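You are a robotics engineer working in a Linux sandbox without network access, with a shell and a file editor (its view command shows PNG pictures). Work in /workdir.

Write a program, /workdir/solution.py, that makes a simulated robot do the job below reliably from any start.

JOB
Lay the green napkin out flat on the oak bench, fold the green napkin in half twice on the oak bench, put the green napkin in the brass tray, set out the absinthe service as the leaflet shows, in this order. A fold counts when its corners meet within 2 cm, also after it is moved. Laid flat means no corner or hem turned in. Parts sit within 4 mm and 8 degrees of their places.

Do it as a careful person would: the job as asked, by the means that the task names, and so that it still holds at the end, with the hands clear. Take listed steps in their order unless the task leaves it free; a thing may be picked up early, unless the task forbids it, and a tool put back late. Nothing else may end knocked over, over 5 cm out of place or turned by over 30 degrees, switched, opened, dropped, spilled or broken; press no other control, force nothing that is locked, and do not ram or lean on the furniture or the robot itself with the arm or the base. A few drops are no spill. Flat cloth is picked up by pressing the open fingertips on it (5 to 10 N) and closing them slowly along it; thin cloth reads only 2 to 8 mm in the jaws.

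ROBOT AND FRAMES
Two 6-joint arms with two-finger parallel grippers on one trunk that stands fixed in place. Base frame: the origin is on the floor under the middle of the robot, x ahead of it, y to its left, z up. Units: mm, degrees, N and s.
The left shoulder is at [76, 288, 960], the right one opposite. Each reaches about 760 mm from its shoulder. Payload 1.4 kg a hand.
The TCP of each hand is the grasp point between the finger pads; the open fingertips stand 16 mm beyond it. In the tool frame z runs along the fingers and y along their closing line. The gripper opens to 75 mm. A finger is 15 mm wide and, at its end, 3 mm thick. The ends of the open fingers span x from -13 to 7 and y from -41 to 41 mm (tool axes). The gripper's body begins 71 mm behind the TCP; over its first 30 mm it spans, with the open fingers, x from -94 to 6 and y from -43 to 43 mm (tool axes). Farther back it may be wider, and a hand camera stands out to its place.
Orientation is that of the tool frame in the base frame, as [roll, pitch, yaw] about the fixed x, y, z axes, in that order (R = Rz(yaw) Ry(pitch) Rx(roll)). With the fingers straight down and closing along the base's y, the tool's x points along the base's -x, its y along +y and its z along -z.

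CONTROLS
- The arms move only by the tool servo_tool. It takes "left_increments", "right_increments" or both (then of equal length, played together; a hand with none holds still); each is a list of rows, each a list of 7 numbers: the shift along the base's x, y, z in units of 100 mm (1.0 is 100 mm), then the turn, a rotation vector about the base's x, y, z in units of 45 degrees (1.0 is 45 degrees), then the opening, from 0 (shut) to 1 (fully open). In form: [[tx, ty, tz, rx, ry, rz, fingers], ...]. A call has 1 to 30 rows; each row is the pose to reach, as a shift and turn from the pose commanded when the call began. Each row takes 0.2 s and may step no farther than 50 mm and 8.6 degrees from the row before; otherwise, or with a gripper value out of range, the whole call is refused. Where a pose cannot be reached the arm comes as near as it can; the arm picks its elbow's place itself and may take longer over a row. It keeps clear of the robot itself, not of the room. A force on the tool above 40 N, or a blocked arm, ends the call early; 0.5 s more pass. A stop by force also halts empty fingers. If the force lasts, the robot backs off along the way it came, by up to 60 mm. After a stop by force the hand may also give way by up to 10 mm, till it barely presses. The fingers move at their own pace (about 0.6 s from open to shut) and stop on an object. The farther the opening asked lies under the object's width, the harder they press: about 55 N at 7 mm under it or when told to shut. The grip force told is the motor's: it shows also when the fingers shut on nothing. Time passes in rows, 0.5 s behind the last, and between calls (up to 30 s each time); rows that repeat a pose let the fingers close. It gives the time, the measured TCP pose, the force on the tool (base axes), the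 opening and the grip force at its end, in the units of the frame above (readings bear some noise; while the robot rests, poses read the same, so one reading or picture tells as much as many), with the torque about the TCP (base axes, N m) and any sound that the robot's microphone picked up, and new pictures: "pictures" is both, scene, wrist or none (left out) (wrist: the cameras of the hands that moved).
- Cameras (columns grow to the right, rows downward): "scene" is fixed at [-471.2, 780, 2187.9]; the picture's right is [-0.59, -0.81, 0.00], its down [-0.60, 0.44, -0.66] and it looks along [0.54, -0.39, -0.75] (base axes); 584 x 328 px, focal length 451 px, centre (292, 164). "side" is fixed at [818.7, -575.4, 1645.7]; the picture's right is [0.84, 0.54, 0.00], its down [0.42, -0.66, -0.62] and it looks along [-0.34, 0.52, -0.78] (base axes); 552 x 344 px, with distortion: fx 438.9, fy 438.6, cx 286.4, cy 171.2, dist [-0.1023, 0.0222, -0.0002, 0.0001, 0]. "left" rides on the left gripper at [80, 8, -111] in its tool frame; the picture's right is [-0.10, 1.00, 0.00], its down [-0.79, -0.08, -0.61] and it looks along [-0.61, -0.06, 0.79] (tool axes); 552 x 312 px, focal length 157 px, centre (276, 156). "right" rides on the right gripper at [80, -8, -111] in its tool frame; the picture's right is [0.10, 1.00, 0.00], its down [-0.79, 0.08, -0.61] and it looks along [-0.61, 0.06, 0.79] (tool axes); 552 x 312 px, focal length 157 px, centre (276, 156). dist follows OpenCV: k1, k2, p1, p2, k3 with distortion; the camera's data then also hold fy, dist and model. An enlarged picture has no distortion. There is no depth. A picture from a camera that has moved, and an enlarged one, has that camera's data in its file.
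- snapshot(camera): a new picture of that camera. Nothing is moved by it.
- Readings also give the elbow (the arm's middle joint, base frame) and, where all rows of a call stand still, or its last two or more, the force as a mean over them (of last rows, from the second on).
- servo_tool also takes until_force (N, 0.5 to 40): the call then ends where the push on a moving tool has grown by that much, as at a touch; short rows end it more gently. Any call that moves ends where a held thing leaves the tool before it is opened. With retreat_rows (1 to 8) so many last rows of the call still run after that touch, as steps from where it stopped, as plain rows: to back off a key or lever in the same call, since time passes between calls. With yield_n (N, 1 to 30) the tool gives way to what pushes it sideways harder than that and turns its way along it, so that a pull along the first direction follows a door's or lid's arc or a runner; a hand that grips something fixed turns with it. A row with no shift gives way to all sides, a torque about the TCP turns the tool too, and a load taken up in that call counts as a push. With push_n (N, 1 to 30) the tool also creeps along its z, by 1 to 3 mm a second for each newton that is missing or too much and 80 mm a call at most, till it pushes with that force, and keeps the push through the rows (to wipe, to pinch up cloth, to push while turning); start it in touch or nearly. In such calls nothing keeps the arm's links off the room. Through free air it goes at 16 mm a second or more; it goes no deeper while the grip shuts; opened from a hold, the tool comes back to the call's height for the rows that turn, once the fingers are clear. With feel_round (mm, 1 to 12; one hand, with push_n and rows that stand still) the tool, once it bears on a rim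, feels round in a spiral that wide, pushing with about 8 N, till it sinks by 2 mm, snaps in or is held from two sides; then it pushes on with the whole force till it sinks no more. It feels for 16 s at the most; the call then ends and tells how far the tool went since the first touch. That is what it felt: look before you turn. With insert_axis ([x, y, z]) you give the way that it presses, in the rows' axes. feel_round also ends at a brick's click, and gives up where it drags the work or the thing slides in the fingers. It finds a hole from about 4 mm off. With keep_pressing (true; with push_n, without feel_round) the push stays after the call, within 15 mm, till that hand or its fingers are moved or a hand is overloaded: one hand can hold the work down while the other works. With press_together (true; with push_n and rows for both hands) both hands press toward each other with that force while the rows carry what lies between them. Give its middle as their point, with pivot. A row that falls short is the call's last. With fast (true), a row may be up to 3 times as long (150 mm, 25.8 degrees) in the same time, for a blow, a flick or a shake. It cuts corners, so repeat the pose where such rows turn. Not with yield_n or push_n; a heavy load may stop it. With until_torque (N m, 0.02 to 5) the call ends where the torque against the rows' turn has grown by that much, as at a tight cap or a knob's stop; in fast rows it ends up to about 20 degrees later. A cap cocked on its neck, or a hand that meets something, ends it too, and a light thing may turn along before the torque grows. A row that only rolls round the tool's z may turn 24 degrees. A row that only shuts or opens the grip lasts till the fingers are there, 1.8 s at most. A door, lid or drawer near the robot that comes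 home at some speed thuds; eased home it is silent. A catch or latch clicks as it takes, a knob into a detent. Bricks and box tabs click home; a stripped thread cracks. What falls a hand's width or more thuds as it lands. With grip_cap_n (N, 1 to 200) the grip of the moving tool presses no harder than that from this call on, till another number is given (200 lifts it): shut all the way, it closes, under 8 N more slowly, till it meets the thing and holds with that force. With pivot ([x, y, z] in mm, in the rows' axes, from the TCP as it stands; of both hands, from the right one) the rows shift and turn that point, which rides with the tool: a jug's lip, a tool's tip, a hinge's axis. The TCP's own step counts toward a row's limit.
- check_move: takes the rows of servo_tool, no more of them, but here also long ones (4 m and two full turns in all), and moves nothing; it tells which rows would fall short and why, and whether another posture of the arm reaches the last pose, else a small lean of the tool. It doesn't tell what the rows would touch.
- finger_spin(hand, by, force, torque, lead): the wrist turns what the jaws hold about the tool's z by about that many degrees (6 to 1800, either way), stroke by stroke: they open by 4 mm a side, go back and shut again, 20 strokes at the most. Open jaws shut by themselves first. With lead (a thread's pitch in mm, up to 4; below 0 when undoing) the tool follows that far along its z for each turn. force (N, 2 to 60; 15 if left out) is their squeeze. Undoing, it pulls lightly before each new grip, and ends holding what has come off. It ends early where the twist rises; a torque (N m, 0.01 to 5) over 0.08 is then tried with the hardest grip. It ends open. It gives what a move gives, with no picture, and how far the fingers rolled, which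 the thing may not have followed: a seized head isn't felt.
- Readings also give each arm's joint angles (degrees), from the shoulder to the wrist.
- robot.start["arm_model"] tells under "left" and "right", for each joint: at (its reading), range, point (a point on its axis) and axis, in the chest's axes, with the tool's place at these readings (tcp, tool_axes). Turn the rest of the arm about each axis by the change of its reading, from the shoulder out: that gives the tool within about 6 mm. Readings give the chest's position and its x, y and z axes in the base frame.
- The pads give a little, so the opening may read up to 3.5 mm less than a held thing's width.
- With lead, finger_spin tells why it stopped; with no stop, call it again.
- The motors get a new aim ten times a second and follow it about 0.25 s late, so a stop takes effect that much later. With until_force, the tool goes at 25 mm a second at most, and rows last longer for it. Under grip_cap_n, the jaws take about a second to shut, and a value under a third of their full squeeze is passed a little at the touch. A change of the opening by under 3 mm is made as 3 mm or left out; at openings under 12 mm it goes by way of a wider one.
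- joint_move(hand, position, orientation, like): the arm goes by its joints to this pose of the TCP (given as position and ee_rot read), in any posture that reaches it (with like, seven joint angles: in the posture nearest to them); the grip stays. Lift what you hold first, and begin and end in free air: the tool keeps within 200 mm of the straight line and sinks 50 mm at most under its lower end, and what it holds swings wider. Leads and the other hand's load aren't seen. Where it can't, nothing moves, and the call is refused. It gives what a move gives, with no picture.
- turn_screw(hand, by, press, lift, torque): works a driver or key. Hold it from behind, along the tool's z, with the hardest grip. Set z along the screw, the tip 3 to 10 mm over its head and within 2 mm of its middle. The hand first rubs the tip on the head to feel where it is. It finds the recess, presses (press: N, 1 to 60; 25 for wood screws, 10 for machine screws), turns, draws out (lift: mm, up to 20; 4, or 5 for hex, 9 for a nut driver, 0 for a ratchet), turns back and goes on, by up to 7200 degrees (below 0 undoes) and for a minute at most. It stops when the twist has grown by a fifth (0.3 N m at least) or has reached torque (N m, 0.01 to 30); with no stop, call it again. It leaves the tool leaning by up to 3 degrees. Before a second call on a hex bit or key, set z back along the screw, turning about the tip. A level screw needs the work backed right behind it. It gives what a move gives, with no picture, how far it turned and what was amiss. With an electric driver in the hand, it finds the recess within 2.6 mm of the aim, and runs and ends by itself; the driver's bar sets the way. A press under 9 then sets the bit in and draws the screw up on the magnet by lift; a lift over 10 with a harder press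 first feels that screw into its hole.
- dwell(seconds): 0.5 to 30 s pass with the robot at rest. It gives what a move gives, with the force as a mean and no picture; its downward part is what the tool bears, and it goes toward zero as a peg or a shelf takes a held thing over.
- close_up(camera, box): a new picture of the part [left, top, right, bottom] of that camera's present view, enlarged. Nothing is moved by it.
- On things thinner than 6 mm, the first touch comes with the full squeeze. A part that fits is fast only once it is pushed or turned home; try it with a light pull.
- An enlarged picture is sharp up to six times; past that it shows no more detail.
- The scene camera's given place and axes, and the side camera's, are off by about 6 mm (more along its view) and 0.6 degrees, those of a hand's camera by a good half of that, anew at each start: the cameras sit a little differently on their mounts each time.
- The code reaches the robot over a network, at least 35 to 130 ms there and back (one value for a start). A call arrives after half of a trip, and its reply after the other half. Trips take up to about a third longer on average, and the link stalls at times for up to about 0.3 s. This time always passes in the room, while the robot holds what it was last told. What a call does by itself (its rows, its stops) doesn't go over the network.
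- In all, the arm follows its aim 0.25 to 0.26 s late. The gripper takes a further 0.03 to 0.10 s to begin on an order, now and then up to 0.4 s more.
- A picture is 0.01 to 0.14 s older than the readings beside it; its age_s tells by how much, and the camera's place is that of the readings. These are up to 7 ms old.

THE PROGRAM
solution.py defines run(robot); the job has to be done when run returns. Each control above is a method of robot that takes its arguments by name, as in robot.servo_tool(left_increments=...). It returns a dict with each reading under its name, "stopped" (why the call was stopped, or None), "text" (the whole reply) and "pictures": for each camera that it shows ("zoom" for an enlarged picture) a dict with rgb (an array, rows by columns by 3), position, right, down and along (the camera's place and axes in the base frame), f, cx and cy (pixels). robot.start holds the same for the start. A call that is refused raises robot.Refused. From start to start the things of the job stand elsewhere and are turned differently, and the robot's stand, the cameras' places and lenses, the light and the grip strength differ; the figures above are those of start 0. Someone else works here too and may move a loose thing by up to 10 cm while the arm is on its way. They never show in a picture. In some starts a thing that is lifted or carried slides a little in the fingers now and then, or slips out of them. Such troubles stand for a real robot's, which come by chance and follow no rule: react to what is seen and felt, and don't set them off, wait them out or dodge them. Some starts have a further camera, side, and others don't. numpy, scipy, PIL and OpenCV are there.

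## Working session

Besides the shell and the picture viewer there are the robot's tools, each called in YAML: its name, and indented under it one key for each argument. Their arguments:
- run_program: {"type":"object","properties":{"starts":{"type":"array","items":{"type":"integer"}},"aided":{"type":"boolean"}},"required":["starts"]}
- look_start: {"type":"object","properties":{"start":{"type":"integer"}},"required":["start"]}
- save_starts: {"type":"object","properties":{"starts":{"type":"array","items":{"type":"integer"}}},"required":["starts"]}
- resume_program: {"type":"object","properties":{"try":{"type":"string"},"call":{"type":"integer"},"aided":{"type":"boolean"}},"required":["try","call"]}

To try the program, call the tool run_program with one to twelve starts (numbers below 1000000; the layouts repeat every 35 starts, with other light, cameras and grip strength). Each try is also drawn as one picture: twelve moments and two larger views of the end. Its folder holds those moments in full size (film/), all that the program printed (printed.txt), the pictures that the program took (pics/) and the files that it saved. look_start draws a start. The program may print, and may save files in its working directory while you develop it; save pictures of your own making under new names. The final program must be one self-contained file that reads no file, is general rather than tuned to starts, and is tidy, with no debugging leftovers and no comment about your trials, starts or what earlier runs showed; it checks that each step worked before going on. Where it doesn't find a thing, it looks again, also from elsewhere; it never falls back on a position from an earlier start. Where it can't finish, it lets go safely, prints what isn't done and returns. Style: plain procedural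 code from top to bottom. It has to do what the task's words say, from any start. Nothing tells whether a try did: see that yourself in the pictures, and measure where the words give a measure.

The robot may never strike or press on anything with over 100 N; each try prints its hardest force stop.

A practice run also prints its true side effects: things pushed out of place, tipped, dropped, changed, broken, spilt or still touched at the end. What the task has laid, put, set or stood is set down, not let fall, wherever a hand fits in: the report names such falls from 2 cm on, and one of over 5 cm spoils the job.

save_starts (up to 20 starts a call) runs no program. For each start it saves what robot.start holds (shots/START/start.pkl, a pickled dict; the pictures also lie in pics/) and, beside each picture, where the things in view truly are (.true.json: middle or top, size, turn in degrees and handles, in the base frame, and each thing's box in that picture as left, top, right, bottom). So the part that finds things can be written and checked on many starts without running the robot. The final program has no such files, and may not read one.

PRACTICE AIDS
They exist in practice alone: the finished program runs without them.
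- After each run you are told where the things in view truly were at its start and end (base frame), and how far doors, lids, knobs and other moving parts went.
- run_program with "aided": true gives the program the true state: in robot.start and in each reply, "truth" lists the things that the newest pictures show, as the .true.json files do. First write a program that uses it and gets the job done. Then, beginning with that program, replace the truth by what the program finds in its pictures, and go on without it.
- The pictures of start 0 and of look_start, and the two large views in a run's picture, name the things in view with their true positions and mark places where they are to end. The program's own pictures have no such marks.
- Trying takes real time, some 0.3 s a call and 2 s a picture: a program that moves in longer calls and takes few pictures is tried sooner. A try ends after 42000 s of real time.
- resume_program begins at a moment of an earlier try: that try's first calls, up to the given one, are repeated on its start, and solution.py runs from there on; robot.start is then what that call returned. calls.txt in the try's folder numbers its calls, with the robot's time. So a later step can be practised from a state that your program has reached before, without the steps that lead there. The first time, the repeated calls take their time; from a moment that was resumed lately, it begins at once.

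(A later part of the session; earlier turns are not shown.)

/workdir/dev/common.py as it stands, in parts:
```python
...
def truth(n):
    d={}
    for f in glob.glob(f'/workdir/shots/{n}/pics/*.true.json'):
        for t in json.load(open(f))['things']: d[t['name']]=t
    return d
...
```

View /workdir/view/z.png

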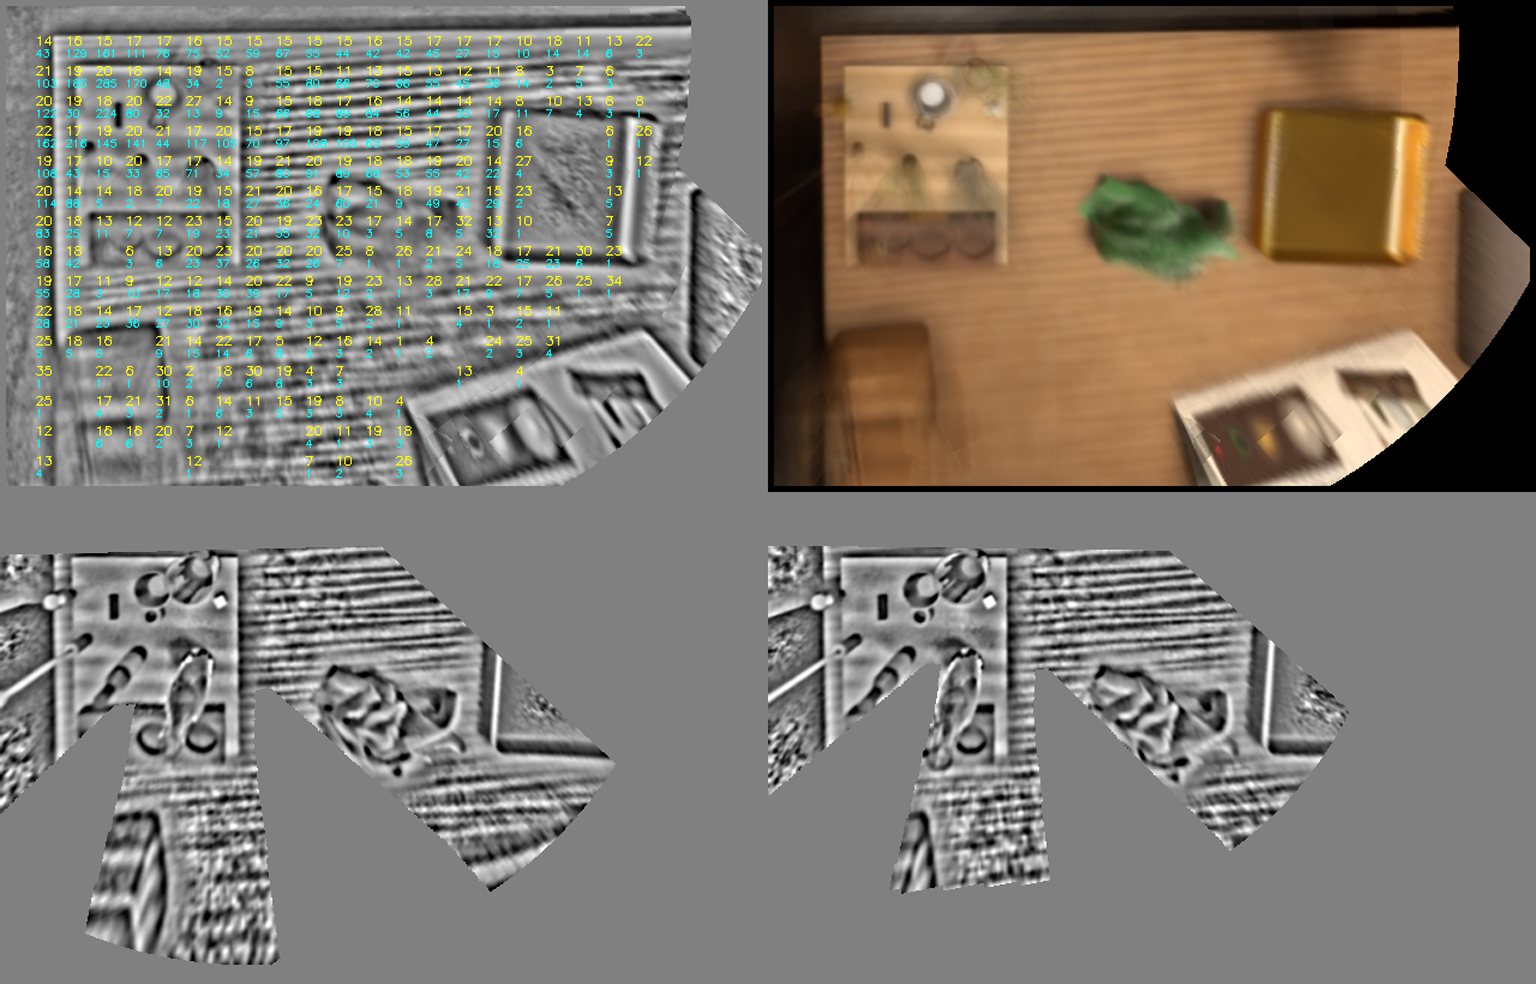

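```bash
cd /workdir; ls; ls dev dev/src runs; wc -l dev/src/*
```

```text
__pycache__
dev
pics
runs
shots
solution.py
start0
view
dev:
ba.py
ba2.py
base.py
common.py
devlog.py
lib.py
mk.sh
sheet.py
src
t1.py
t2.py
tr0.pkl
tr1.pkl
tr2.pkl

dev/src:
00_head.py
10_arm.py
20_cam.py

runs:
003_start0
004_start10
004_start12
004_start15
004_start27
004_start4
004_start9
005_start0
006_start0
007_start0
007_start1
007_start2
008_start41
008_start5
009_start0
   64 dev/src/00_head.py
  227 dev/src/10_arm.py
  234 dev/src/20_cam.py
  525 total
```

```bash
cd /workdir/dev; cat src/00_head.py src/10_arm.py
```

```text
"""Spreads and folds the napkin, puts it in the tray and sets out the absinthe service.

Lengths are in mm, angles in degrees, places in the base frame.
"""
import cv2
import numpy as np
from scipy import ndimage
from scipy.optimize import least_squares
from scipy.spatial.distance import cdist
from scipy.spatial.transform import Rotation

X, Y, Z = np.eye(3)
BENCH = 735.0
ARM = {}
JOB = {}


class Unfinished(Exception):
    """A step that could not be brought to its end."""


# ---------------------------------------------------------------- geometry

def unit(v):
    v = np.asarray(v, float)
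    return v / np.maximum(np.linalg.norm(v, axis=-1, keepdims=True), 1e-12)


def length(v):
    return np.linalg.norm(v, axis=-1)


def turn(vector):
    """The rotation matrix of a rotation vector in degrees."""
    return Rotation.from_rotvec(np.radians(vector)).as_matrix()


def turn_of(matrix):
    return np.degrees(Rotation.from_matrix(matrix).as_rotvec())


def heading(v):
    return np.degrees(np.arctan2(v[1], v[0]))


def along(angle):
    angle = np.radians(angle)
    return np.stack([np.cos(angle), np.sin(angle), np.zeros_like(angle)], -1)


def wrap(angle, period=360):
    return (angle + period / 2) % period - period / 2


def at_height(point, z):
    return np.array([point[0], point[1], z], float)


def pointing(yaw=0.0, lean=0.0, lean_to=None):
    """Tool axes: fingers down and closing across `yaw`, their tips leant out towards `lean_to`."""
    axis = along((yaw if lean_to is None else lean_to) - 90)
    return turn(axis * lean) @ turn(Z * yaw) @ np.diag([-1.0, 1.0, -1.0])


# ---------------------------------------------------------------- arm model

SIDE = {"left": 1.0, "right": -1.0}
SHOULDER = {hand: np.array([60.0, 300.0 * side, 960.2]) for hand, side in SIDE.items()}
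UPPER_ARM, FOREARM, FOREARM_BEND, WRIST = 264.0, 252.2, 13.76, 74.0
HAND = np.array([44.0, 0.0, 166.3])
RANGE = np.array([[-148, 173], [-88, 118], [22, 175], [-88, 88], [2, 178], [-118, 118]], float)
SAG = np.array([0, 0.03, 0.05, 0.3, 0.35, 0])
BACKLASH = np.array([0.16, 0.14, 0.0, 0.16, 0.16, 0.11])
DRAG = np.array([1.0, 0.5, 0.5, 0.25, 0.12, 0.12])
FULL_OPENING = 75.0


def link_angles(q):
    return np.radians([q[..., 1], q[..., 1] + q[..., 2] - FOREARM_BEND, q[..., 1] + q[..., 2] + q[..., 3]])


def forward(hand, q):
    """Place and axes of the tool for one set of joint angles, or for many."""
    side, q = SIDE[hand], np.asarray(q, float)
    yaw = np.radians(-side * q[..., 0])
    upper, fore, wrist = link_angles(q)
    out = 20 + UPPER_ARM * np.sin(upper) + FOREARM * np.sin(fore) + WRIST * np.sin(wrist)
    up = UPPER_ARM * np.cos(upper) + FOREARM * np.cos(fore) + WRIST * np.cos(wrist)
    axes = Rotation.from_euler("ZYX", np.stack([yaw, wrist, np.radians(side * (90 - q[..., 4]))], -1)).as_matrix()
    axes = axes @ turn(-side * q[..., 5:] * Z)
    return SHOULDER[hand] + np.stack([out * np.cos(yaw), out * np.sin(yaw), up], -1) + axes @ HAND, axes


def joints(hand, place, axes):
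    """The joint angles for a tool pose; out of reach, those of the stretched arm."""
    side = SIDE[hand]
    wrist = place - axes @ HAND - SHOULDER[hand]
    yaw = heading(wrist)
    x, _, z = (turn(Z * -yaw) @ axes).T
    pitch = np.arctan2(z[0], z[2]) % (2 * np.pi)
    out, up = length(wrist[:2]) - 20 - WRIST * np.sin(pitch), wrist[2] - WRIST * np.cos(pitch)
    bend = np.arccos(np.clip((out ** 2 + up ** 2 - UPPER_ARM ** 2 - FOREARM ** 2) / (2 * UPPER_ARM * FOREARM), -1, 1))
    shoulder = np.degrees(np.arctan2(out, up) - np.arctan2(FOREARM * np.sin(bend), UPPER_ARM + FOREARM * np.cos(bend)))
    elbow = np.degrees(bend) + FOREARM_BEND
    normal = np.array([np.cos(pitch), 0, -np.sin(pitch)])
    return np.array([-side * yaw, shoulder, elbow, np.degrees(pitch) - shoulder - elbow,
                     90 + side * np.degrees(np.arcsin(np.clip(z[1], -1, 1))),
                     side * np.degrees(np.arctan2(x @ np.cross(normal, z), x @ normal))])


def leeway(hand, place, axes):
    """How many degrees the tightest joint has left at this pose; below 0 it is out of reach."""
    q = joints(hand, place, axes) - ARM[hand]["offset"]
    return min((q - RANGE[:, 0]).min(), (RANGE[:, 1] - q).min())


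def weight_on_joints(hand, q):
    """The torques (N m) that the arm's own weight puts on its joints."""
    upper, fore, wrist = np.sin(link_angles(q))
    tilt = np.radians(q[4] - 90)
    on_wrist = wrist * (1.05 + 0.62 * np.cos(tilt)) + 0.07 * np.cos(link_angles(q)[2]) * np.cos(np.radians(q[5]))
    on_elbow = on_wrist + 5.44 * fore
    return np.array([0, on_elbow + 8.93 * upper, on_elbow, on_wrist, -0.62 * np.sin(tilt) * -np.cos(link_angles(q)[2]), 0])


def slack(hand, q, way):
    """How far the links stand from their motors by sag and backlash, after moving that way."""
    weight = weight_on_joints(hand, q)
    return SAG * weight + BACKLASH * np.tanh((weight - DRAG * way) / (0.6 * DRAG))


def friction(hand, q):
    """How far each motor trails its aim while it moves."""
    return np.array([0.32, 0.35 + 0.105 * abs(weight_on_joints(hand, q)[1]), 0.87, 0.9, 0.75, 0.8])


# ---------------------------------------------------------------- moving

def read_pose(hand, reply):
    return np.array(reply[hand + "_position"]), Rotation.from_euler("xyz", reply[hand + "_ee_rot"], degrees=True).as_matrix()


def take_readings(reply):
    JOB["reply"] = reply
    for hand, arm in ARM.items():
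        q = joints(hand, *read_pose(hand, reply))
        step = q - arm["motors"]
        arm["way"] = np.clip(arm["way"] + np.where(abs(step) > 0.06, step, 0) / 0.16, -1, 1)
        arm["motors"], arm["opening"] = q, reply[hand + "_opening"]
    return reply


def wake(robot):
    """Sets up what is known of the arms before they have moved."""
    JOB.clear()
    JOB["robot"] = robot
    for hand in SIDE:
        model, camera = robot.start["arm_model"][hand], robot.start["pictures"][hand]
        axes = turn(turn_of(np.array(model["tool_axes"]).T))
        place = np.array(model["tcp"]) + robot.start["chest position"]
        q = joints(hand, *read_pose(hand, robot.start))
        ARM[hand] = dict(motors=q, order=q, way=np.zeros(6), offset=np.zeros(6), aim=(place, axes),
                         grip=robot.start[hand + "_opening"], mount_error=np.zeros(6),
                         mount=(axes.T @ (camera["position"] - place), axes.T @ camera_axes(camera)))
    take_readings(robot.start)


def true_joints(hand):
    arm = ARM[hand]
    return arm["motors"] + arm["offset"] + slack(hand, arm["motors"], arm["way"])


def tool(hand):
    """Where the tool truly is."""
    return forward(hand, true_joints(hand))


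def send(orders, grips, **options):
    """Plays joint orders with their openings, for one hand or both. Returns the last reply."""
    robot, count = JOB["robot"], max(len(order) for order in orders.values())
    orders = {hand: np.array([ARM[hand]["order"], *order] + [order[-1]] * (count - len(order))) for hand, order in orders.items()}
    grips = {hand: np.array([ARM[hand]["grip"], *grip] + [grip[-1]] * (count - len(grip))) for hand, grip in grips.items()}
    parts = np.ones(count)
    limit = 2.9 if options.get("fast") else 0.96
    for hand, order in orders.items():
        places, axes = forward(hand, order)
        parts = np.max([parts, length(np.diff(places, axis=0)) / 50 / limit,
                        length(turn_of(axes[1:] @ axes[:-1].transpose(0, 2, 1))) / 8.6 / limit], axis=0)
    times = np.concatenate([k + np.arange(1, n + 1) / n for k, n in enumerate(np.ceil(parts).astype(int))])
    for first in range(0, len(times), 30):
        rows = {}
        for hand, arm in ((hand, ARM[hand]) for hand in orders):
            table = np.c_[orders[hand], grips[hand]]
            table = np.stack([np.interp(times[first:first + 30], np.arange(count + 1), column) for column in table.T], 1)
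            (place, axes), (places, all_axes) = forward(hand, arm["order"]), forward(hand, table[:, :6])
            rows[hand + "_increments"] = np.c_[(places - place) / 100, turn_of(all_axes @ axes.T) / 45,
                                               np.clip(table[:, 6] / FULL_OPENING, 0, 1)].tolist()
            arm["order"], arm["grip"] = table[-1, :6], table[-1, 6]
        reply = take_readings(robot.servo_tool(**rows, **options))
        if reply["stopped"] or "out of reach" in reply["text"]:
            for hand in orders:
                ARM[hand]["order"] = ARM[hand]["motors"]
                ARM[hand]["aim"] = tool(hand)
            reply["stopped"] = reply["stopped"] or "out of reach"
            break
    return reply


def orders_for(hand, path):
    """The motor orders that take the links along a path of true joint angles, leading the friction."""
    arm = ARM[hand]
    last, lead, way = true_joints(hand), arm["order"] - arm["motors"], arm["way"]
    orders = []
    for q in path:
        moves = abs(q - last) > 0.07
        way = np.where(moves, np.sign(q - last), way)
        drag = friction(hand, q)
        lead = np.where(moves, way * drag, np.clip(lead, -drag, drag))
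        last = np.where(moves, q, last)
        orders.append(np.clip(q - arm["offset"] - slack(hand, q, way) + lead, RANGE[:, 0] - [0, 0, 4, 0, 0, 0], RANGE[:, 1] - 1))
    return orders


def line(start, end, step, count=None):
    """Poses along a straight line, the start left out."""
    spin = turn_of(end[1] @ start[1].T)
    count = count or max(1, int(np.ceil(max(length(end[0] - start[0]) / step, length(spin) / min(7.0, step / 3)))))
    return [(start[0] + (end[0] - start[0]) * k, turn(spin * k) @ start[1]) for k in np.arange(1, count + 1) / count]


def follow(paths, grip=None, **options):
    """Takes each hand through its list of true tool poses, one a row."""
    orders, grips = {}, {}
    for hand, path in paths.items():
        orders[hand] = orders_for(hand, [joints(hand, *pose) for pose in path])
        grips[hand] = [ARM[hand]["grip"] if grip is None else grip] * len(path)
        ARM[hand]["aim"] = path[-1]
    return send(orders, grips, **options)


def move(hand, *stops, step=35, grip=None, **options):
    """Straight lines through stops, each a place or a (place, axes) pair."""
    path = [ARM[hand]["aim"]]
    for stop in stops:
        path += line(path[-1], stop if isinstance(stop, tuple) else (np.asarray(stop, float), path[-1][1]), step)
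    return follow({hand: path[1:]}, grip, **options)


def swing(goals, grip=None, floor=None):
    """Joint-wise ways through free air to a pose for each hand, the tool kept over `floor`."""
    paths = {}
    for hand, goal in goals.items():
        start, end = joints(hand, *ARM[hand]["aim"]), joints(hand, *goal)
        places, axes = forward(hand, np.linspace(start, end, 9))
        count = int(max(length(np.diff(places, axis=0)).max() / 42,
                        length(turn_of(axes[1:] @ axes[:-1].transpose(0, 2, 1))).max() / 7.6) * 8) + 1
        places, axes = forward(hand, np.linspace(start, end, count + 1)[1:])
        places[:, 2] = np.maximum(places[:, 2], min(ARM[hand]["aim"][0][2], goal[0][2]) if floor is None else floor)
        paths[hand] = list(zip(places, axes))
    return follow(paths, grip)


def settle(hand, within=0.7, tries=5):
    """Nudges the motors through their friction till the tool is at its aim. Returns the miss."""
    arm = ARM[hand]
    goal = joints(hand, *arm["aim"])
    for _ in range(tries):
        place, axes = tool(hand)
        if length(place - arm["aim"][0]) < within and length(turn_of(axes @ arm["aim"][1].T)) < within:
            break
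        q = true_joints(hand)
        places, all_axes = forward(hand, q + np.eye(6))
        effect = np.c_[places - place, 1.5 * turn_of(all_axes @ axes.T)].T
        lead, drag = arm["order"] - arm["motors"], friction(hand, q)
        cost = np.where((goal - q) * lead > 0, 0.5, 1.5) * drag * length(effect.T) * 0.25
        step = np.linalg.solve(effect.T @ effect + np.diag(cost ** 2), effect.T @ effect @ (goal - q))
        step = np.where(abs(step) * length(effect.T) > 0.2 * within, step, 0)
        way = np.sign(step)
        lead = np.where(step == 0, lead, way * np.maximum(lead * way, 0.8 * drag))
        step += slack(hand, q, arm["way"]) - slack(hand, q, np.where(step == 0, arm["way"], way))
        send({hand: [arm["motors"] + step + lead]}, {hand: [arm["grip"]]})
    return length(tool(hand)[0] - arm["aim"][0])


def set_fingers(hands, opening, rows=1, **options):
    """Opens or shuts the fingers over so many rows while the arms keep their orders."""
    hands = [hands] if isinstance(hands, str) else hands
    return send({hand: [ARM[hand]["order"]] * rows for hand in hands},
                {hand: list(np.linspace(ARM[hand]["grip"], opening, rows + 1)[1:]) for hand in hands}, **options)
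```

```bash
cd /workdir/dev; cat src/20_cam.py; cat devlog.py mk.sh common.py sheet.py
```

```text
# ---------------------------------------------------------------- cameras

def camera_axes(picture):
    return turn(turn_of(np.stack([picture["right"], picture["down"], picture["along"]], 1)))


def camera_pose(hand, q, offset, mount_error):
    """Place and axes of a hand's camera, from joint angles that lack only their offsets."""
    place, axes = forward(hand, q + offset)
    shift, spin = ARM[hand]["mount"]
    return place + axes @ (shift + mount_error[:3]), axes @ turn(mount_error[3:]) @ spin


def view_of(hand, picture):
    """A picture of a hand's camera with the true pose from which it was taken."""
    arm = ARM[hand]
    axes = camera_axes(picture) @ arm["mount"][1].T
    q = joints(hand, picture["position"] - axes @ arm["mount"][0], axes)
    q = q + slack(hand, q, arm["way"])
    place, axes = camera_pose(hand, q, arm["offset"], arm["mount_error"])
    return dict(hand=hand, q=q, place=place, axes=axes, rgb=picture["rgb"], f=picture["f"], opening=arm["opening"],
                centre=np.array([picture["cx"], picture["cy"]]) - 0.5, tool=forward(hand, q + arm["offset"]))


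def look(hand, points=None):
    """A picture from a hand, enlarged to just show these points if some are given."""
    robot = JOB["robot"]
    if points is None:
        return view_of(hand, robot.snapshot(camera=hand)["pictures"][hand])
    wide = robot.start["pictures"][hand]
    place, axes = camera_pose(hand, true_joints(hand), 0, ARM[hand]["mount_error"])
    pixels = project(dict(place=place, axes=axes, f=wide["f"], centre=np.array([wide["cx"], wide["cy"]])), points)
    size = np.array(wide["rgb"].shape[1::-1])
    half = np.clip(np.ptp(pixels, axis=0) / 2, size / 12, size / 2)
    middle = np.clip((pixels.min(0) + pixels.max(0)) / 2, half, size - half)
    return view_of(hand, robot.close_up(camera=hand, box=[*(middle - half).tolist(), *(middle + half).tolist()])["pictures"]["zoom"])


def project(view, points):
    local = (np.asarray(points, float) - view["place"]) @ view["axes"]
    return view["centre"] + view["f"] * local[..., :2] / np.maximum(local[..., 2:], 1.0)


def rays(view, pixels):
    flat = (np.asarray(pixels, float) - view["centre"]) / view["f"]
    return unit(np.concatenate([flat, np.ones_like(flat[..., :1])], -1)) @ view["axes"].T


def on_level(view, pixels, z):
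    """Where the rays of these pixels meet the level z."""
    ray = rays(view, pixels)
    return view["place"] + ray * (z - view["place"][2]) / np.minimum(ray[..., 2:], -1e-3)


def sample(image, pixels, outside=0):
    """The image's values at pixel places, of any shape."""
    flat = np.clip(pixels, -10, 4000).reshape(-1, 2).astype(np.float32)
    padded = np.concatenate([flat, np.zeros((-len(flat) % 512, 2), np.float32)]).reshape(-1, 512, 2)
    values = cv2.remap(image, padded, None, cv2.INTER_LINEAR, borderValue=(outside,) * 4)
    return values.reshape(-1, *image.shape[2:])[:len(flat)].reshape(*pixels.shape[:-1], *image.shape[2:])


def own_hand(view):
    """The mask of the pixels that the camera's own gripper covers."""
    place, axes = view["tool"]
    mask = np.zeros(view["rgb"].shape[:2], np.uint8)
    half = view["opening"] / 2
    solids = [[(x, y, z) for x in (-96, 8) for y in (-50, 50) for z in (-60, -112)],
              [(x, y, z) for x in (-80, -8) for y in (-36, 36) for z in (-100, -160)]]
    for side in (-1, 1):
        solids.append([(x, side * (half + y), z) for xs, ys, z in (((-16, 10), (-3, 6), 19), ((-90, 8), (-3, 30), -55), ((-90, 8), (-3, 30), -72))
                       for x in xs for y in ys])
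    for solid in solids:
        pixels = np.clip(project(view, place + np.array(solid, float) @ axes.T), -3000, 3000)
        cv2.fillConvexPoly(mask, cv2.convexHull(pixels.round().astype(np.int32)), 1)
    return mask > 0


# ---------------------------------------------------------------- calibration

CALIBRATION_POSES = [(10, 0, 100, 78, 90, 0), (-15, 15, 90, 60, 70, -55), (0, 45, 50, 72, 85, -80), (28, 40, 58, 76, 108, -10),
                     (35, 5, 108, 50, 112, 70), (12, -18, 125, 62, 95, 45), (-12, -10, 105, 82, 75, 15),
                     (8, 20, 95, 35, 100, 20), (22, 22, 75, 80, 82, 75)]


def level_grid(low, high, cell, z):
    """Points of a level, indexed [x, y]."""
    x, y = np.meshgrid(np.arange(low[0], high[0], cell), np.arange(low[1], high[1], cell), indexing="ij")
    return np.stack([x, y, np.full_like(x, z)], -1)


def seen(view, points):
    """Which of these points lie in the picture, and not behind the hand."""
    if "clear" not in view:
        view["clear"] = (~own_hand(view)).astype(np.uint8) * 255
    return (sample(view["clear"], project(view, points)) > 250) & ((points - view["place"]) @ view["axes"][:, 2] > 10)


def blur(image, sigma, weight=None):
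    if weight is None:
        return cv2.GaussianBlur(image.astype(np.float32), (0, 0), sigma)
    total = np.maximum(blur(weight, sigma), 1e-4)
    if image.ndim == 3:
        weight, total = weight[..., None], total[..., None]
    return blur(image * weight, sigma) / total


def grain(view, grid):
    """The bench as seen from straight above with only its fine pattern left, and where that holds."""
    colour = sample(view["rgb"].astype(np.float32), project(view, grid))
    valid = seen(view, grid) & (length(grid - view["place"]) < 2.6 * (view["place"][2] - BENCH))
    light = np.log(colour.sum(2) + 30)
    fine = blur(light, 0.9, valid) - blur(light, 6, valid)
    return fine / np.sqrt(blur(fine ** 2, 8, valid) + 0.006 ** 2) * valid, ndimage.binary_erosion(valid, iterations=5)


def match_features(views, grid):
    """Points that two views share, found from far off: the views' numbers and the points in each."""
    sift, found, pairs = cv2.SIFT_create(nfeatures=1500, contrastThreshold=0.03, edgeThreshold=20), [], []
    for view in views:
        fine, valid = grain(view, grid)
        image = np.clip(128 + 45 * fine, 0, 255).astype(np.uint8)
        points = list({point.pt: point for point in sift.detect(image, valid.astype(np.uint8)) if point.size > 3}.values())
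        for point in points:
            point.angle = 0
        points, marks = sift.compute(image, points)
        found.append((sample(grid.astype(np.float32), np.array([point.pt for point in points])), np.sqrt(marks / marks.sum(1, keepdims=True)))
                     if len(points) > 1 else None)
    for i, j in zip(*np.triu_indices(len(views), 1)):
        if found[i] is None or found[j] is None:
            continue
        likeness = found[i][1] @ found[j][1].T * (cdist(found[i][0], found[j][0]) < 110)
        best = likeness.argmax(1)
        second, top = np.partition(likeness, -2, axis=1)[:, -2:].T
        good = (1 - top < 0.7 * (1 - second)) & (top > 0.85) & (likeness.argmax(0)[best] == np.arange(len(best)))
        one, other = found[i][0][good], found[j][0][best[good]]
        if len(one) >= 10:
            _, agree = cv2.estimateAffine2D(one[:, :2].copy(), other[:, :2].copy(), ransacReprojThreshold=5)
            if agree is not None and agree.sum() >= 8:
                pairs += [(i, j, *a, *b) for a, b in zip(one[agree[:, 0] > 0], other[agree[:, 0] > 0])]
    return np.array(pairs).reshape(-1, 8)


def fit_arms(views, pairs, weights, noise):
    """Fits the joint offsets and camera mounts so that paired points fall together on the bench."""
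    numbers = pairs[:, :2].astype(int).T
    places, axes = (np.array([view[key] for view in views]) for key in ("place", "axes"))
    sights = [np.einsum("nji,nj->ni", axes[k], points - places[k]) for k, points in zip(numbers, (pairs[:, 2:5], pairs[:, 5:]))]
    q, which = np.array([view["q"] for view in views]), (np.array([list(SIDE).index(view["hand"]) for view in views]), np.arange(len(views)))
    spread = np.tile([1.0] * 3 + [2.0] * 3 + [2.5] * 3 + [0.25] * 3, 2)

    def misses(x):
        poses = [camera_pose(hand, q, part[:6], part[6:]) for hand, part in zip(SIDE, x.reshape(2, 12))]
        places, axes = (np.array([pose[k] for pose in poses])[which] for k in (0, 1))
        ends = []
        for k, sight in zip(numbers, sights):
            ray = np.einsum("nij,nj->ni", axes[k], sight)
            ends.append(places[k, :2] + ray[:, :2] * (BENCH - places[k, 2:]) / ray[:, 2:])
        return np.einsum("nij,nj->ni", weights, ends[0] - ends[1])

    x = np.concatenate([np.r_[ARM[hand]["offset"], ARM[hand]["mount_error"]] for hand in SIDE])
    for scale in noise:
        miss = misses(x)
        trust = scale / (scale ** 2 + (miss ** 2).sum(1))[:, None] * min(1, (400 / len(miss)) ** 0.5)
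        slope = np.stack([((misses(x + step) - miss) * trust).ravel() / 0.01 for step in 0.01 * np.eye(24)], 1)
        x = x - np.linalg.solve(slope.T @ slope + np.diag(spread ** -2), slope.T @ (miss * trust).ravel() + x / spread ** 2)
    for hand, part in zip(SIDE, x.reshape(2, 12)):
        ARM[hand]["offset"], ARM[hand]["mount_error"] = part[:6], part[6:]
    for view in views:
        update_view(view)
    return length(misses(x))


def match_grain(views, grid, size=25):
    """Small shifts between the views' bench patterns, patch by patch, with how sure each is in x and y."""
    def patches(image):
        rows, columns = (n // size for n in image.shape)
        return image[:rows * size, :columns * size].reshape(rows, size, columns, size).transpose(0, 2, 1, 3).reshape(rows * columns, -1)

    cell, middles = grid[1, 0, 0] - grid[0, 0, 0], np.stack([patches(grid[..., k]).mean(1) for k in range(3)], 1)
    found, pairs, weights = [], [], []
    for view in views:
        fine, valid = grain(view, grid)
        parts = np.stack([patches(part) for part in (fine, *np.gradient(fine, cell))], 1)
        found.append((parts / np.maximum(parts[:, :1].std(2, keepdims=True), 0.1), patches(valid).all(1)))
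    for i, j in zip(*np.triu_indices(len(views), 1)):
        both = np.nonzero(found[i][1] & found[j][1])[0]
        one, other = found[i][0][both], found[j][0][both]
        slope, change = (one[:, 1:] + other[:, 1:]) / 2, one[:, 0] - other[:, 0]
        shared = one[:, 1:] @ other[:, 1:].transpose(0, 2, 1)
        strength, axes = np.linalg.eigh(shared + shared.transpose(0, 2, 1))
        strength = np.maximum(strength / 2, 1e-3)
        shift = np.einsum("nij,nj->ni", axes, np.einsum("nji,njk,nk->ni", axes, slope, change) / (strength + 0.3))
        left_over = (change - np.einsum("ni,nik->nk", shift, slope)).var(1)
        good = (left_over < 0.5) & (length(shift) < 6)
        pairs.append(np.c_[np.tile([i, j], (len(both), 1)), middles[both], middles[both] + np.c_[shift, 0 * both]][good])
        weights.append((np.sqrt(strength / (strength + 20 * left_over[:, None] + 4))[:, :, None] * axes.transpose(0, 2, 1))[good])
    return np.concatenate(pairs), np.concatenate(weights)


def fit_calibration(views):
    """Returns the number of bench patches on which the views agree within a millimetre."""
    grid = level_grid((130, -520), (950, 760), 2.0, BENCH)
    for noise in ([30, 20, 12, 8, 5, 3, 3], [5, 3, 2, 2]):
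        pairs = match_features(views, grid)
        if len(pairs) < 40:
            return 0
        fit_arms(views, pairs, np.tile(np.eye(2), (len(pairs), 1, 1)), noise)
    for noise in (2.0, 1.4, 1.0):
        misses = fit_arms(views, *match_grain(views, grid), [noise] * 3)
    return (misses < 1).sum()


def update_view(view):
    """Gives an earlier view the pose that the present calibration tells."""
    arm = ARM[view["hand"]]
    view["place"], view["axes"] = camera_pose(view["hand"], view["q"], arm["offset"], arm["mount_error"])
    view["tool"] = forward(view["hand"], view["q"] + arm["offset"])


def calibrate():
    """Looks round with both hands and finds how their true poses differ from the readings."""
    views = []
    for right, left in zip(CALIBRATION_POSES, np.roll(CALIBRATION_POSES, -3, axis=0)):
        swing({"right": forward("right", right), "left": forward("left", left)}, grip=FULL_OPENING)
        views += [look(hand) for hand in SIDE]
    fit = fit_calibration(views)
    for view in views:
        update_view(view)
    for hand in SIDE:
        ARM[hand]["aim"] = tool(hand)
    return views, fit


import pickle, time
class Logged:
    """dev only: records every call"""
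    def __init__(self, robot):
        self._r = robot; self.start = robot.start; self.Refused = robot.Refused; self.log = [('start', {}, {k: v for k, v in robot.start.items() if k != 'pictures'}, {c: {a: b for a, b in p.items() if a != 'rgb'} for c, p in robot.start['pictures'].items()})]
        self.truth = {t['name']: t for t in robot.start.get('truth', [])}
        self.n = 0
    def __getattr__(self, name):
        def call(**kw):
            r = getattr(self._r, name)(**kw)
            self.n += 1
            self.truth.update({t['name']: t for t in r.get('truth', [])})
            if r.get('stopped') or 'out of reach' in r.get('text', ''):
                print('!! call', self.n, r.get('stopped'), [x for x in r['text'].split('\n') if 'out of reach' in x])
            self.log.append((name, kw, {k: v for k, v in r.items() if k != 'pictures'}, {c: {a: b for a, b in p.items() if a != 'rgb'} for c, p in r.get('pictures', {}).items()}))
            return r
        return call
VIEWS = []
_view_of = view_of
def view_of(hand, picture):
    v = _view_of(hand, picture); v['n'] = JOB['robot'].n
    VIEWS.append({**{k: x for k, x in v.items() if k != 'rgb'}, 'raw': {a: b for a, b in picture.items() if a != 'rgb'}})
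    return v
STATES = {}
def mark(tag):
    import copy
    STATES[JOB['robot'].n] = (tag, copy.deepcopy(ARM), copy.deepcopy({k: v for k, v in JOB.items() if k not in ('robot', 'reply')}))
    print(f"== mark {tag} call {JOB['robot'].n} t={JOB['reply']['t']}")
def restore(robot, run, n):
    import glob
    d = pickle.load(open(glob.glob(f'/workdir/runs/{run}')[0] + '/log.pkl', 'rb'))
    tag, arm, job = d['states'][n]
    ARM.update(arm); JOB.update(job); JOB['robot'] = robot; JOB['reply'] = d['reply'][n] if n in d.get('reply', {}) else robot.start; robot.n = n
def dump():
    pickle.dump(dict(log=JOB['robot'].log, views=VIEWS, arm=ARM, states=STATES), open('log.pkl', 'wb'))
def show(hand, tag=''):
    p, R = tool(hand); a = ARM[hand]; r = JOB['reply']
    print(f"{tag} #{JOB['robot'].n} t={r['t']} {hand} p={p.round(1)} miss={(p - a['aim'][0]).round(1)} r={length(turn_of(R @ a['aim'][1].T)):.1f} F={r[hand + '_force']} open={r[hand + '_opening']} gf={r[hand + '_gripper_force']}")
def nap(tag='', cam='side'):
    JOB['robot'].snapshot(camera=cam); t = JOB['robot'].truth['green napkin']
    print(tag, f"#{JOB['robot'].n}", np.array(t['own_corners']).astype(int).tolist(), t['lies_open'], t['top_z'])
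    return np.array(t['own_corners'])
np.set_printoptions(precision=2, suppress=True, linewidth=160)
def run(robot):
    robot = Logged(robot); JOB['robot'] = robot
    try:
        main(robot)
    finally:
        dump()
#!/bin/bash
# dev build: src/*.py + devlog.py + main(robot) from stdin -> solution.py ; also lib.py for offline use
cd /workdir/dev; cat src/*.py > lib.py; cat lib.py devlog.py - > /workdir/solution.py; python3 -m py_compile /workdir/solution.py
import pickle,json,glob,os,numpy as np,cv2
def start(n): return pickle.load(open(f'/workdir/shots/{n}/start.pkl','rb'))
def truth(n):
    d={}
    for f in glob.glob(f'/workdir/shots/{n}/pics/*.true.json'):
        for t in json.load(open(f))['things']: d[t['name']]=t
    return d
def save(name,rgb,scale=1):
    if scale!=1: rgb=cv2.resize(rgb,None,fx=scale,fy=scale,interpolation=cv2.INTER_CUBIC)
    cv2.imwrite('/workdir/view/'+name+'.png',rgb[...,::-1] if rgb.ndim==3 else rgb)
def tile(ims,cols):
    h=max(i.shape[0] for i in ims);w=max(i.shape[1] for i in ims)
    rows=(len(ims)+cols-1)//cols
    o=np.zeros((rows*h,cols*w,3),np.uint8)
    for k,i in enumerate(ims):
        o[k//cols*h:k//cols*h+i.shape[0],k%cols*w:k%cols*w+i.shape[1]]=i
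    return o
def load_run(run):
    """log entries with pictures attached: list of (kind, reading, {cam: dict with rgb}, cmd)"""
    d=glob.glob(f'/workdir/runs/{run}*')[0]
    log=pickle.load(open(d+'/log.pkl','rb'))
    js=[(f,json.load(open(f))) for f in sorted(glob.glob(d+'/pics/*.json'))]
    used=set()
    for k,r,cs,cmd in log:
        for name,c in cs.items():
            for f,j in js:
                if f not in used and f.endswith(f'_{name}.json') and np.allclose(j['position'],c['position'],atol=.051) and abs(j['cx']-c['cx'])<.06:
                    used.add(f);c['rgb']=cv2.imread(f[:-5]+'.png')[...,::-1].copy();c['file']=os.path.basename(f)[:-5];break
    return log
def load(run):
    """new style log: returns dict(log, views (with rgb), arm, states, dir)"""
    d=glob.glob(f'/workdir/runs/{run}')[0]
    L=pickle.load(open(d+'/log.pkl','rb'));L['dir']=d
    js=[(f,json.load(open(f))) for f in sorted(glob.glob(d+'/pics/*.json')) if not os.path.basename(f).startswith('000')]
    used=set()
    for v in L['views']:
        c=v['raw']
        for f,j in js:
            if f not in used and np.allclose(j['position'],c['position'],atol=.051) and abs(j['cx']-c['cx'])<.06 and abs(j['f']-c['f'])<.06:
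                used.add(f);v['rgb']=cv2.imread(f[:-5]+'.png')[...,::-1].copy();v['file']=os.path.basename(f)[:-5];break
    return L
import sys
from common import *
# sheet.py run [cols] [scale] [first:last or list]
run=sys.argv[1];cols=int(sys.argv[2]) if len(sys.argv)>2 else 3;sc=float(sys.argv[3]) if len(sys.argv)>3 else 1
d=glob.glob(f'/workdir/runs/{run}*')[0]
fs=[f for f in sorted(glob.glob(d+'/pics/*.png')) if not os.path.basename(f).startswith('000')]
if len(sys.argv)>4:
    a=sys.argv[4]
    if ':' in a:
        lo,hi=a.split(':');fs=fs[int(lo or 0):int(hi) if hi else None]
    elif a[0].isdigit(): fs=[f for f in fs if int(os.path.basename(f).split('_')[0]) in map(int,a.split(','))]
    else: fs=[f for f in fs if a in os.path.basename(f)]
ims=[]
for f in fs:
    im=cv2.imread(f)[...,::-1].copy()
    if sc!=1: im=cv2.resize(im,None,fx=sc,fy=sc,interpolation=cv2.INTER_AREA if sc<1 else cv2.INTER_CUBIC)
    cv2.putText(im,os.path.basename(f)[:-4],(3,14),0,.5,(255,255,0),1);ims.append(im)
save('z',tile(ims,cols));print(len(ims))
```

View /workdir/start0/pics/000_side.png

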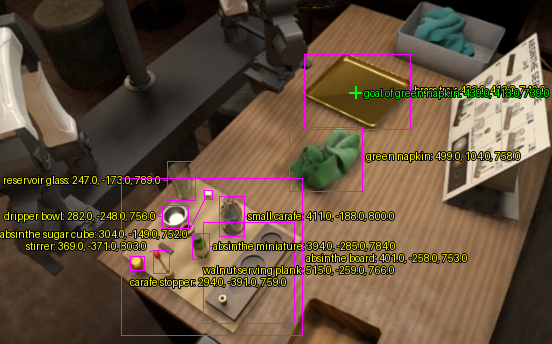

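```bash
cd /workdir/dev; python3 sheet.py 009_start0 3 0.8 0:18; python3 -c "
from common import *
t=truth(0)
for k,v in t.items(): print(k, {a:b for a,b in v.items() if a not in('name','box')})
"
```

```text
18
green napkin {'centre': [499.0, 104.0, 758.0], 'corners': [[466.0, 238.0, 746.0], [427.0, 36.0, 747.0], [541.0, 16.0, 765.0], [537.0, 234.0, 747.0]], 'top_z': 806.0, 'own_corners': [[436.0, 115.0, 736.0], [488.0, -4.0, 736.0], [492.0, 109.0, 806.0], [510.0, 226.0, 736.0]], 'lies_open': 0.18}
oak bench {'top': [587.0, 220.0, 735.0], 'size': [1290.0, 800.0], 'yaw': -90.0}
linen tray {'top': [439.0, 413.0, 739.0], 'size': [236.0, 236.0], 'yaw': -93.0}
walnut serving plank {'centre': [515.0, -259.0, 766.0], 'size': [230.0, 80.0, 45.0], 'yaw': -91.0, 'tilt': 0, 'foot_top_z': [744.0, 789.0]}
reservoir glass {'centre': [247.0, -173.0, 789.0], 'size': [57.0, 57.0, 90.0], 'yaw': 176.0, 'tilt': 0, 'foot_top_z': [744.0, 834.0]}
small carafe {'centre': [411.0, -188.0, 800.0], 'size': [52.0, 52.0, 112.0], 'yaw': -63.0, 'tilt': 0, 'foot_top_z': [744.0, 856.0]}
absinthe miniature {'centre': [394.0, -285.0, 784.0], 'size': [30.0, 30.0, 80.0], 'yaw': -148.0, 'tilt': 0, 'foot_top_z': [744.0, 824.0]}
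dripper bowl {'centre': [282.0, -248.0, 756.0], 'size': [58.0, 55.0, 24.0], 'yaw': -173.0, 'tilt': 0, 'foot_top_z': [744.0, 768.0]}
absinthe sugar cube {'centre': [304.0, -149.0, 752.0], 'size': [16.0, 16.0, 16.0], 'yaw': -151.0, 'tilt': 0, 'foot_top_z': [744.0, 760.0]}
carafe stopper {'centre': [294.0, -391.0, 759.0], 'size': [28.0, 28.0, 31.0], 'yaw': 71.0, 'tilt': 0, 'foot_top_z': [744.0, 775.0]}
stirrer {'centre': [369.0, -371.0, 803.0], 'size': [13.0, 12.0, 119.0], 'yaw': -91.0, 'tilt': 2, 'foot_top_z': [744.0, 863.0]}
absinthe board {'centre': [401.0, -258.0, 753.0], 'size': [270.0, 330.0, 36.0], 'yaw': -91.0, 'tilt': 0, 'foot_top_z': [735.0, 771.0]}
brass tray {'centre': [439.0, 413.0, 746.0], 'size': [250.0, 250.0, 22.0], 'yaw': -93.0, 'tilt': 0, 'foot_top_z': [735.0, 757.0]}
```

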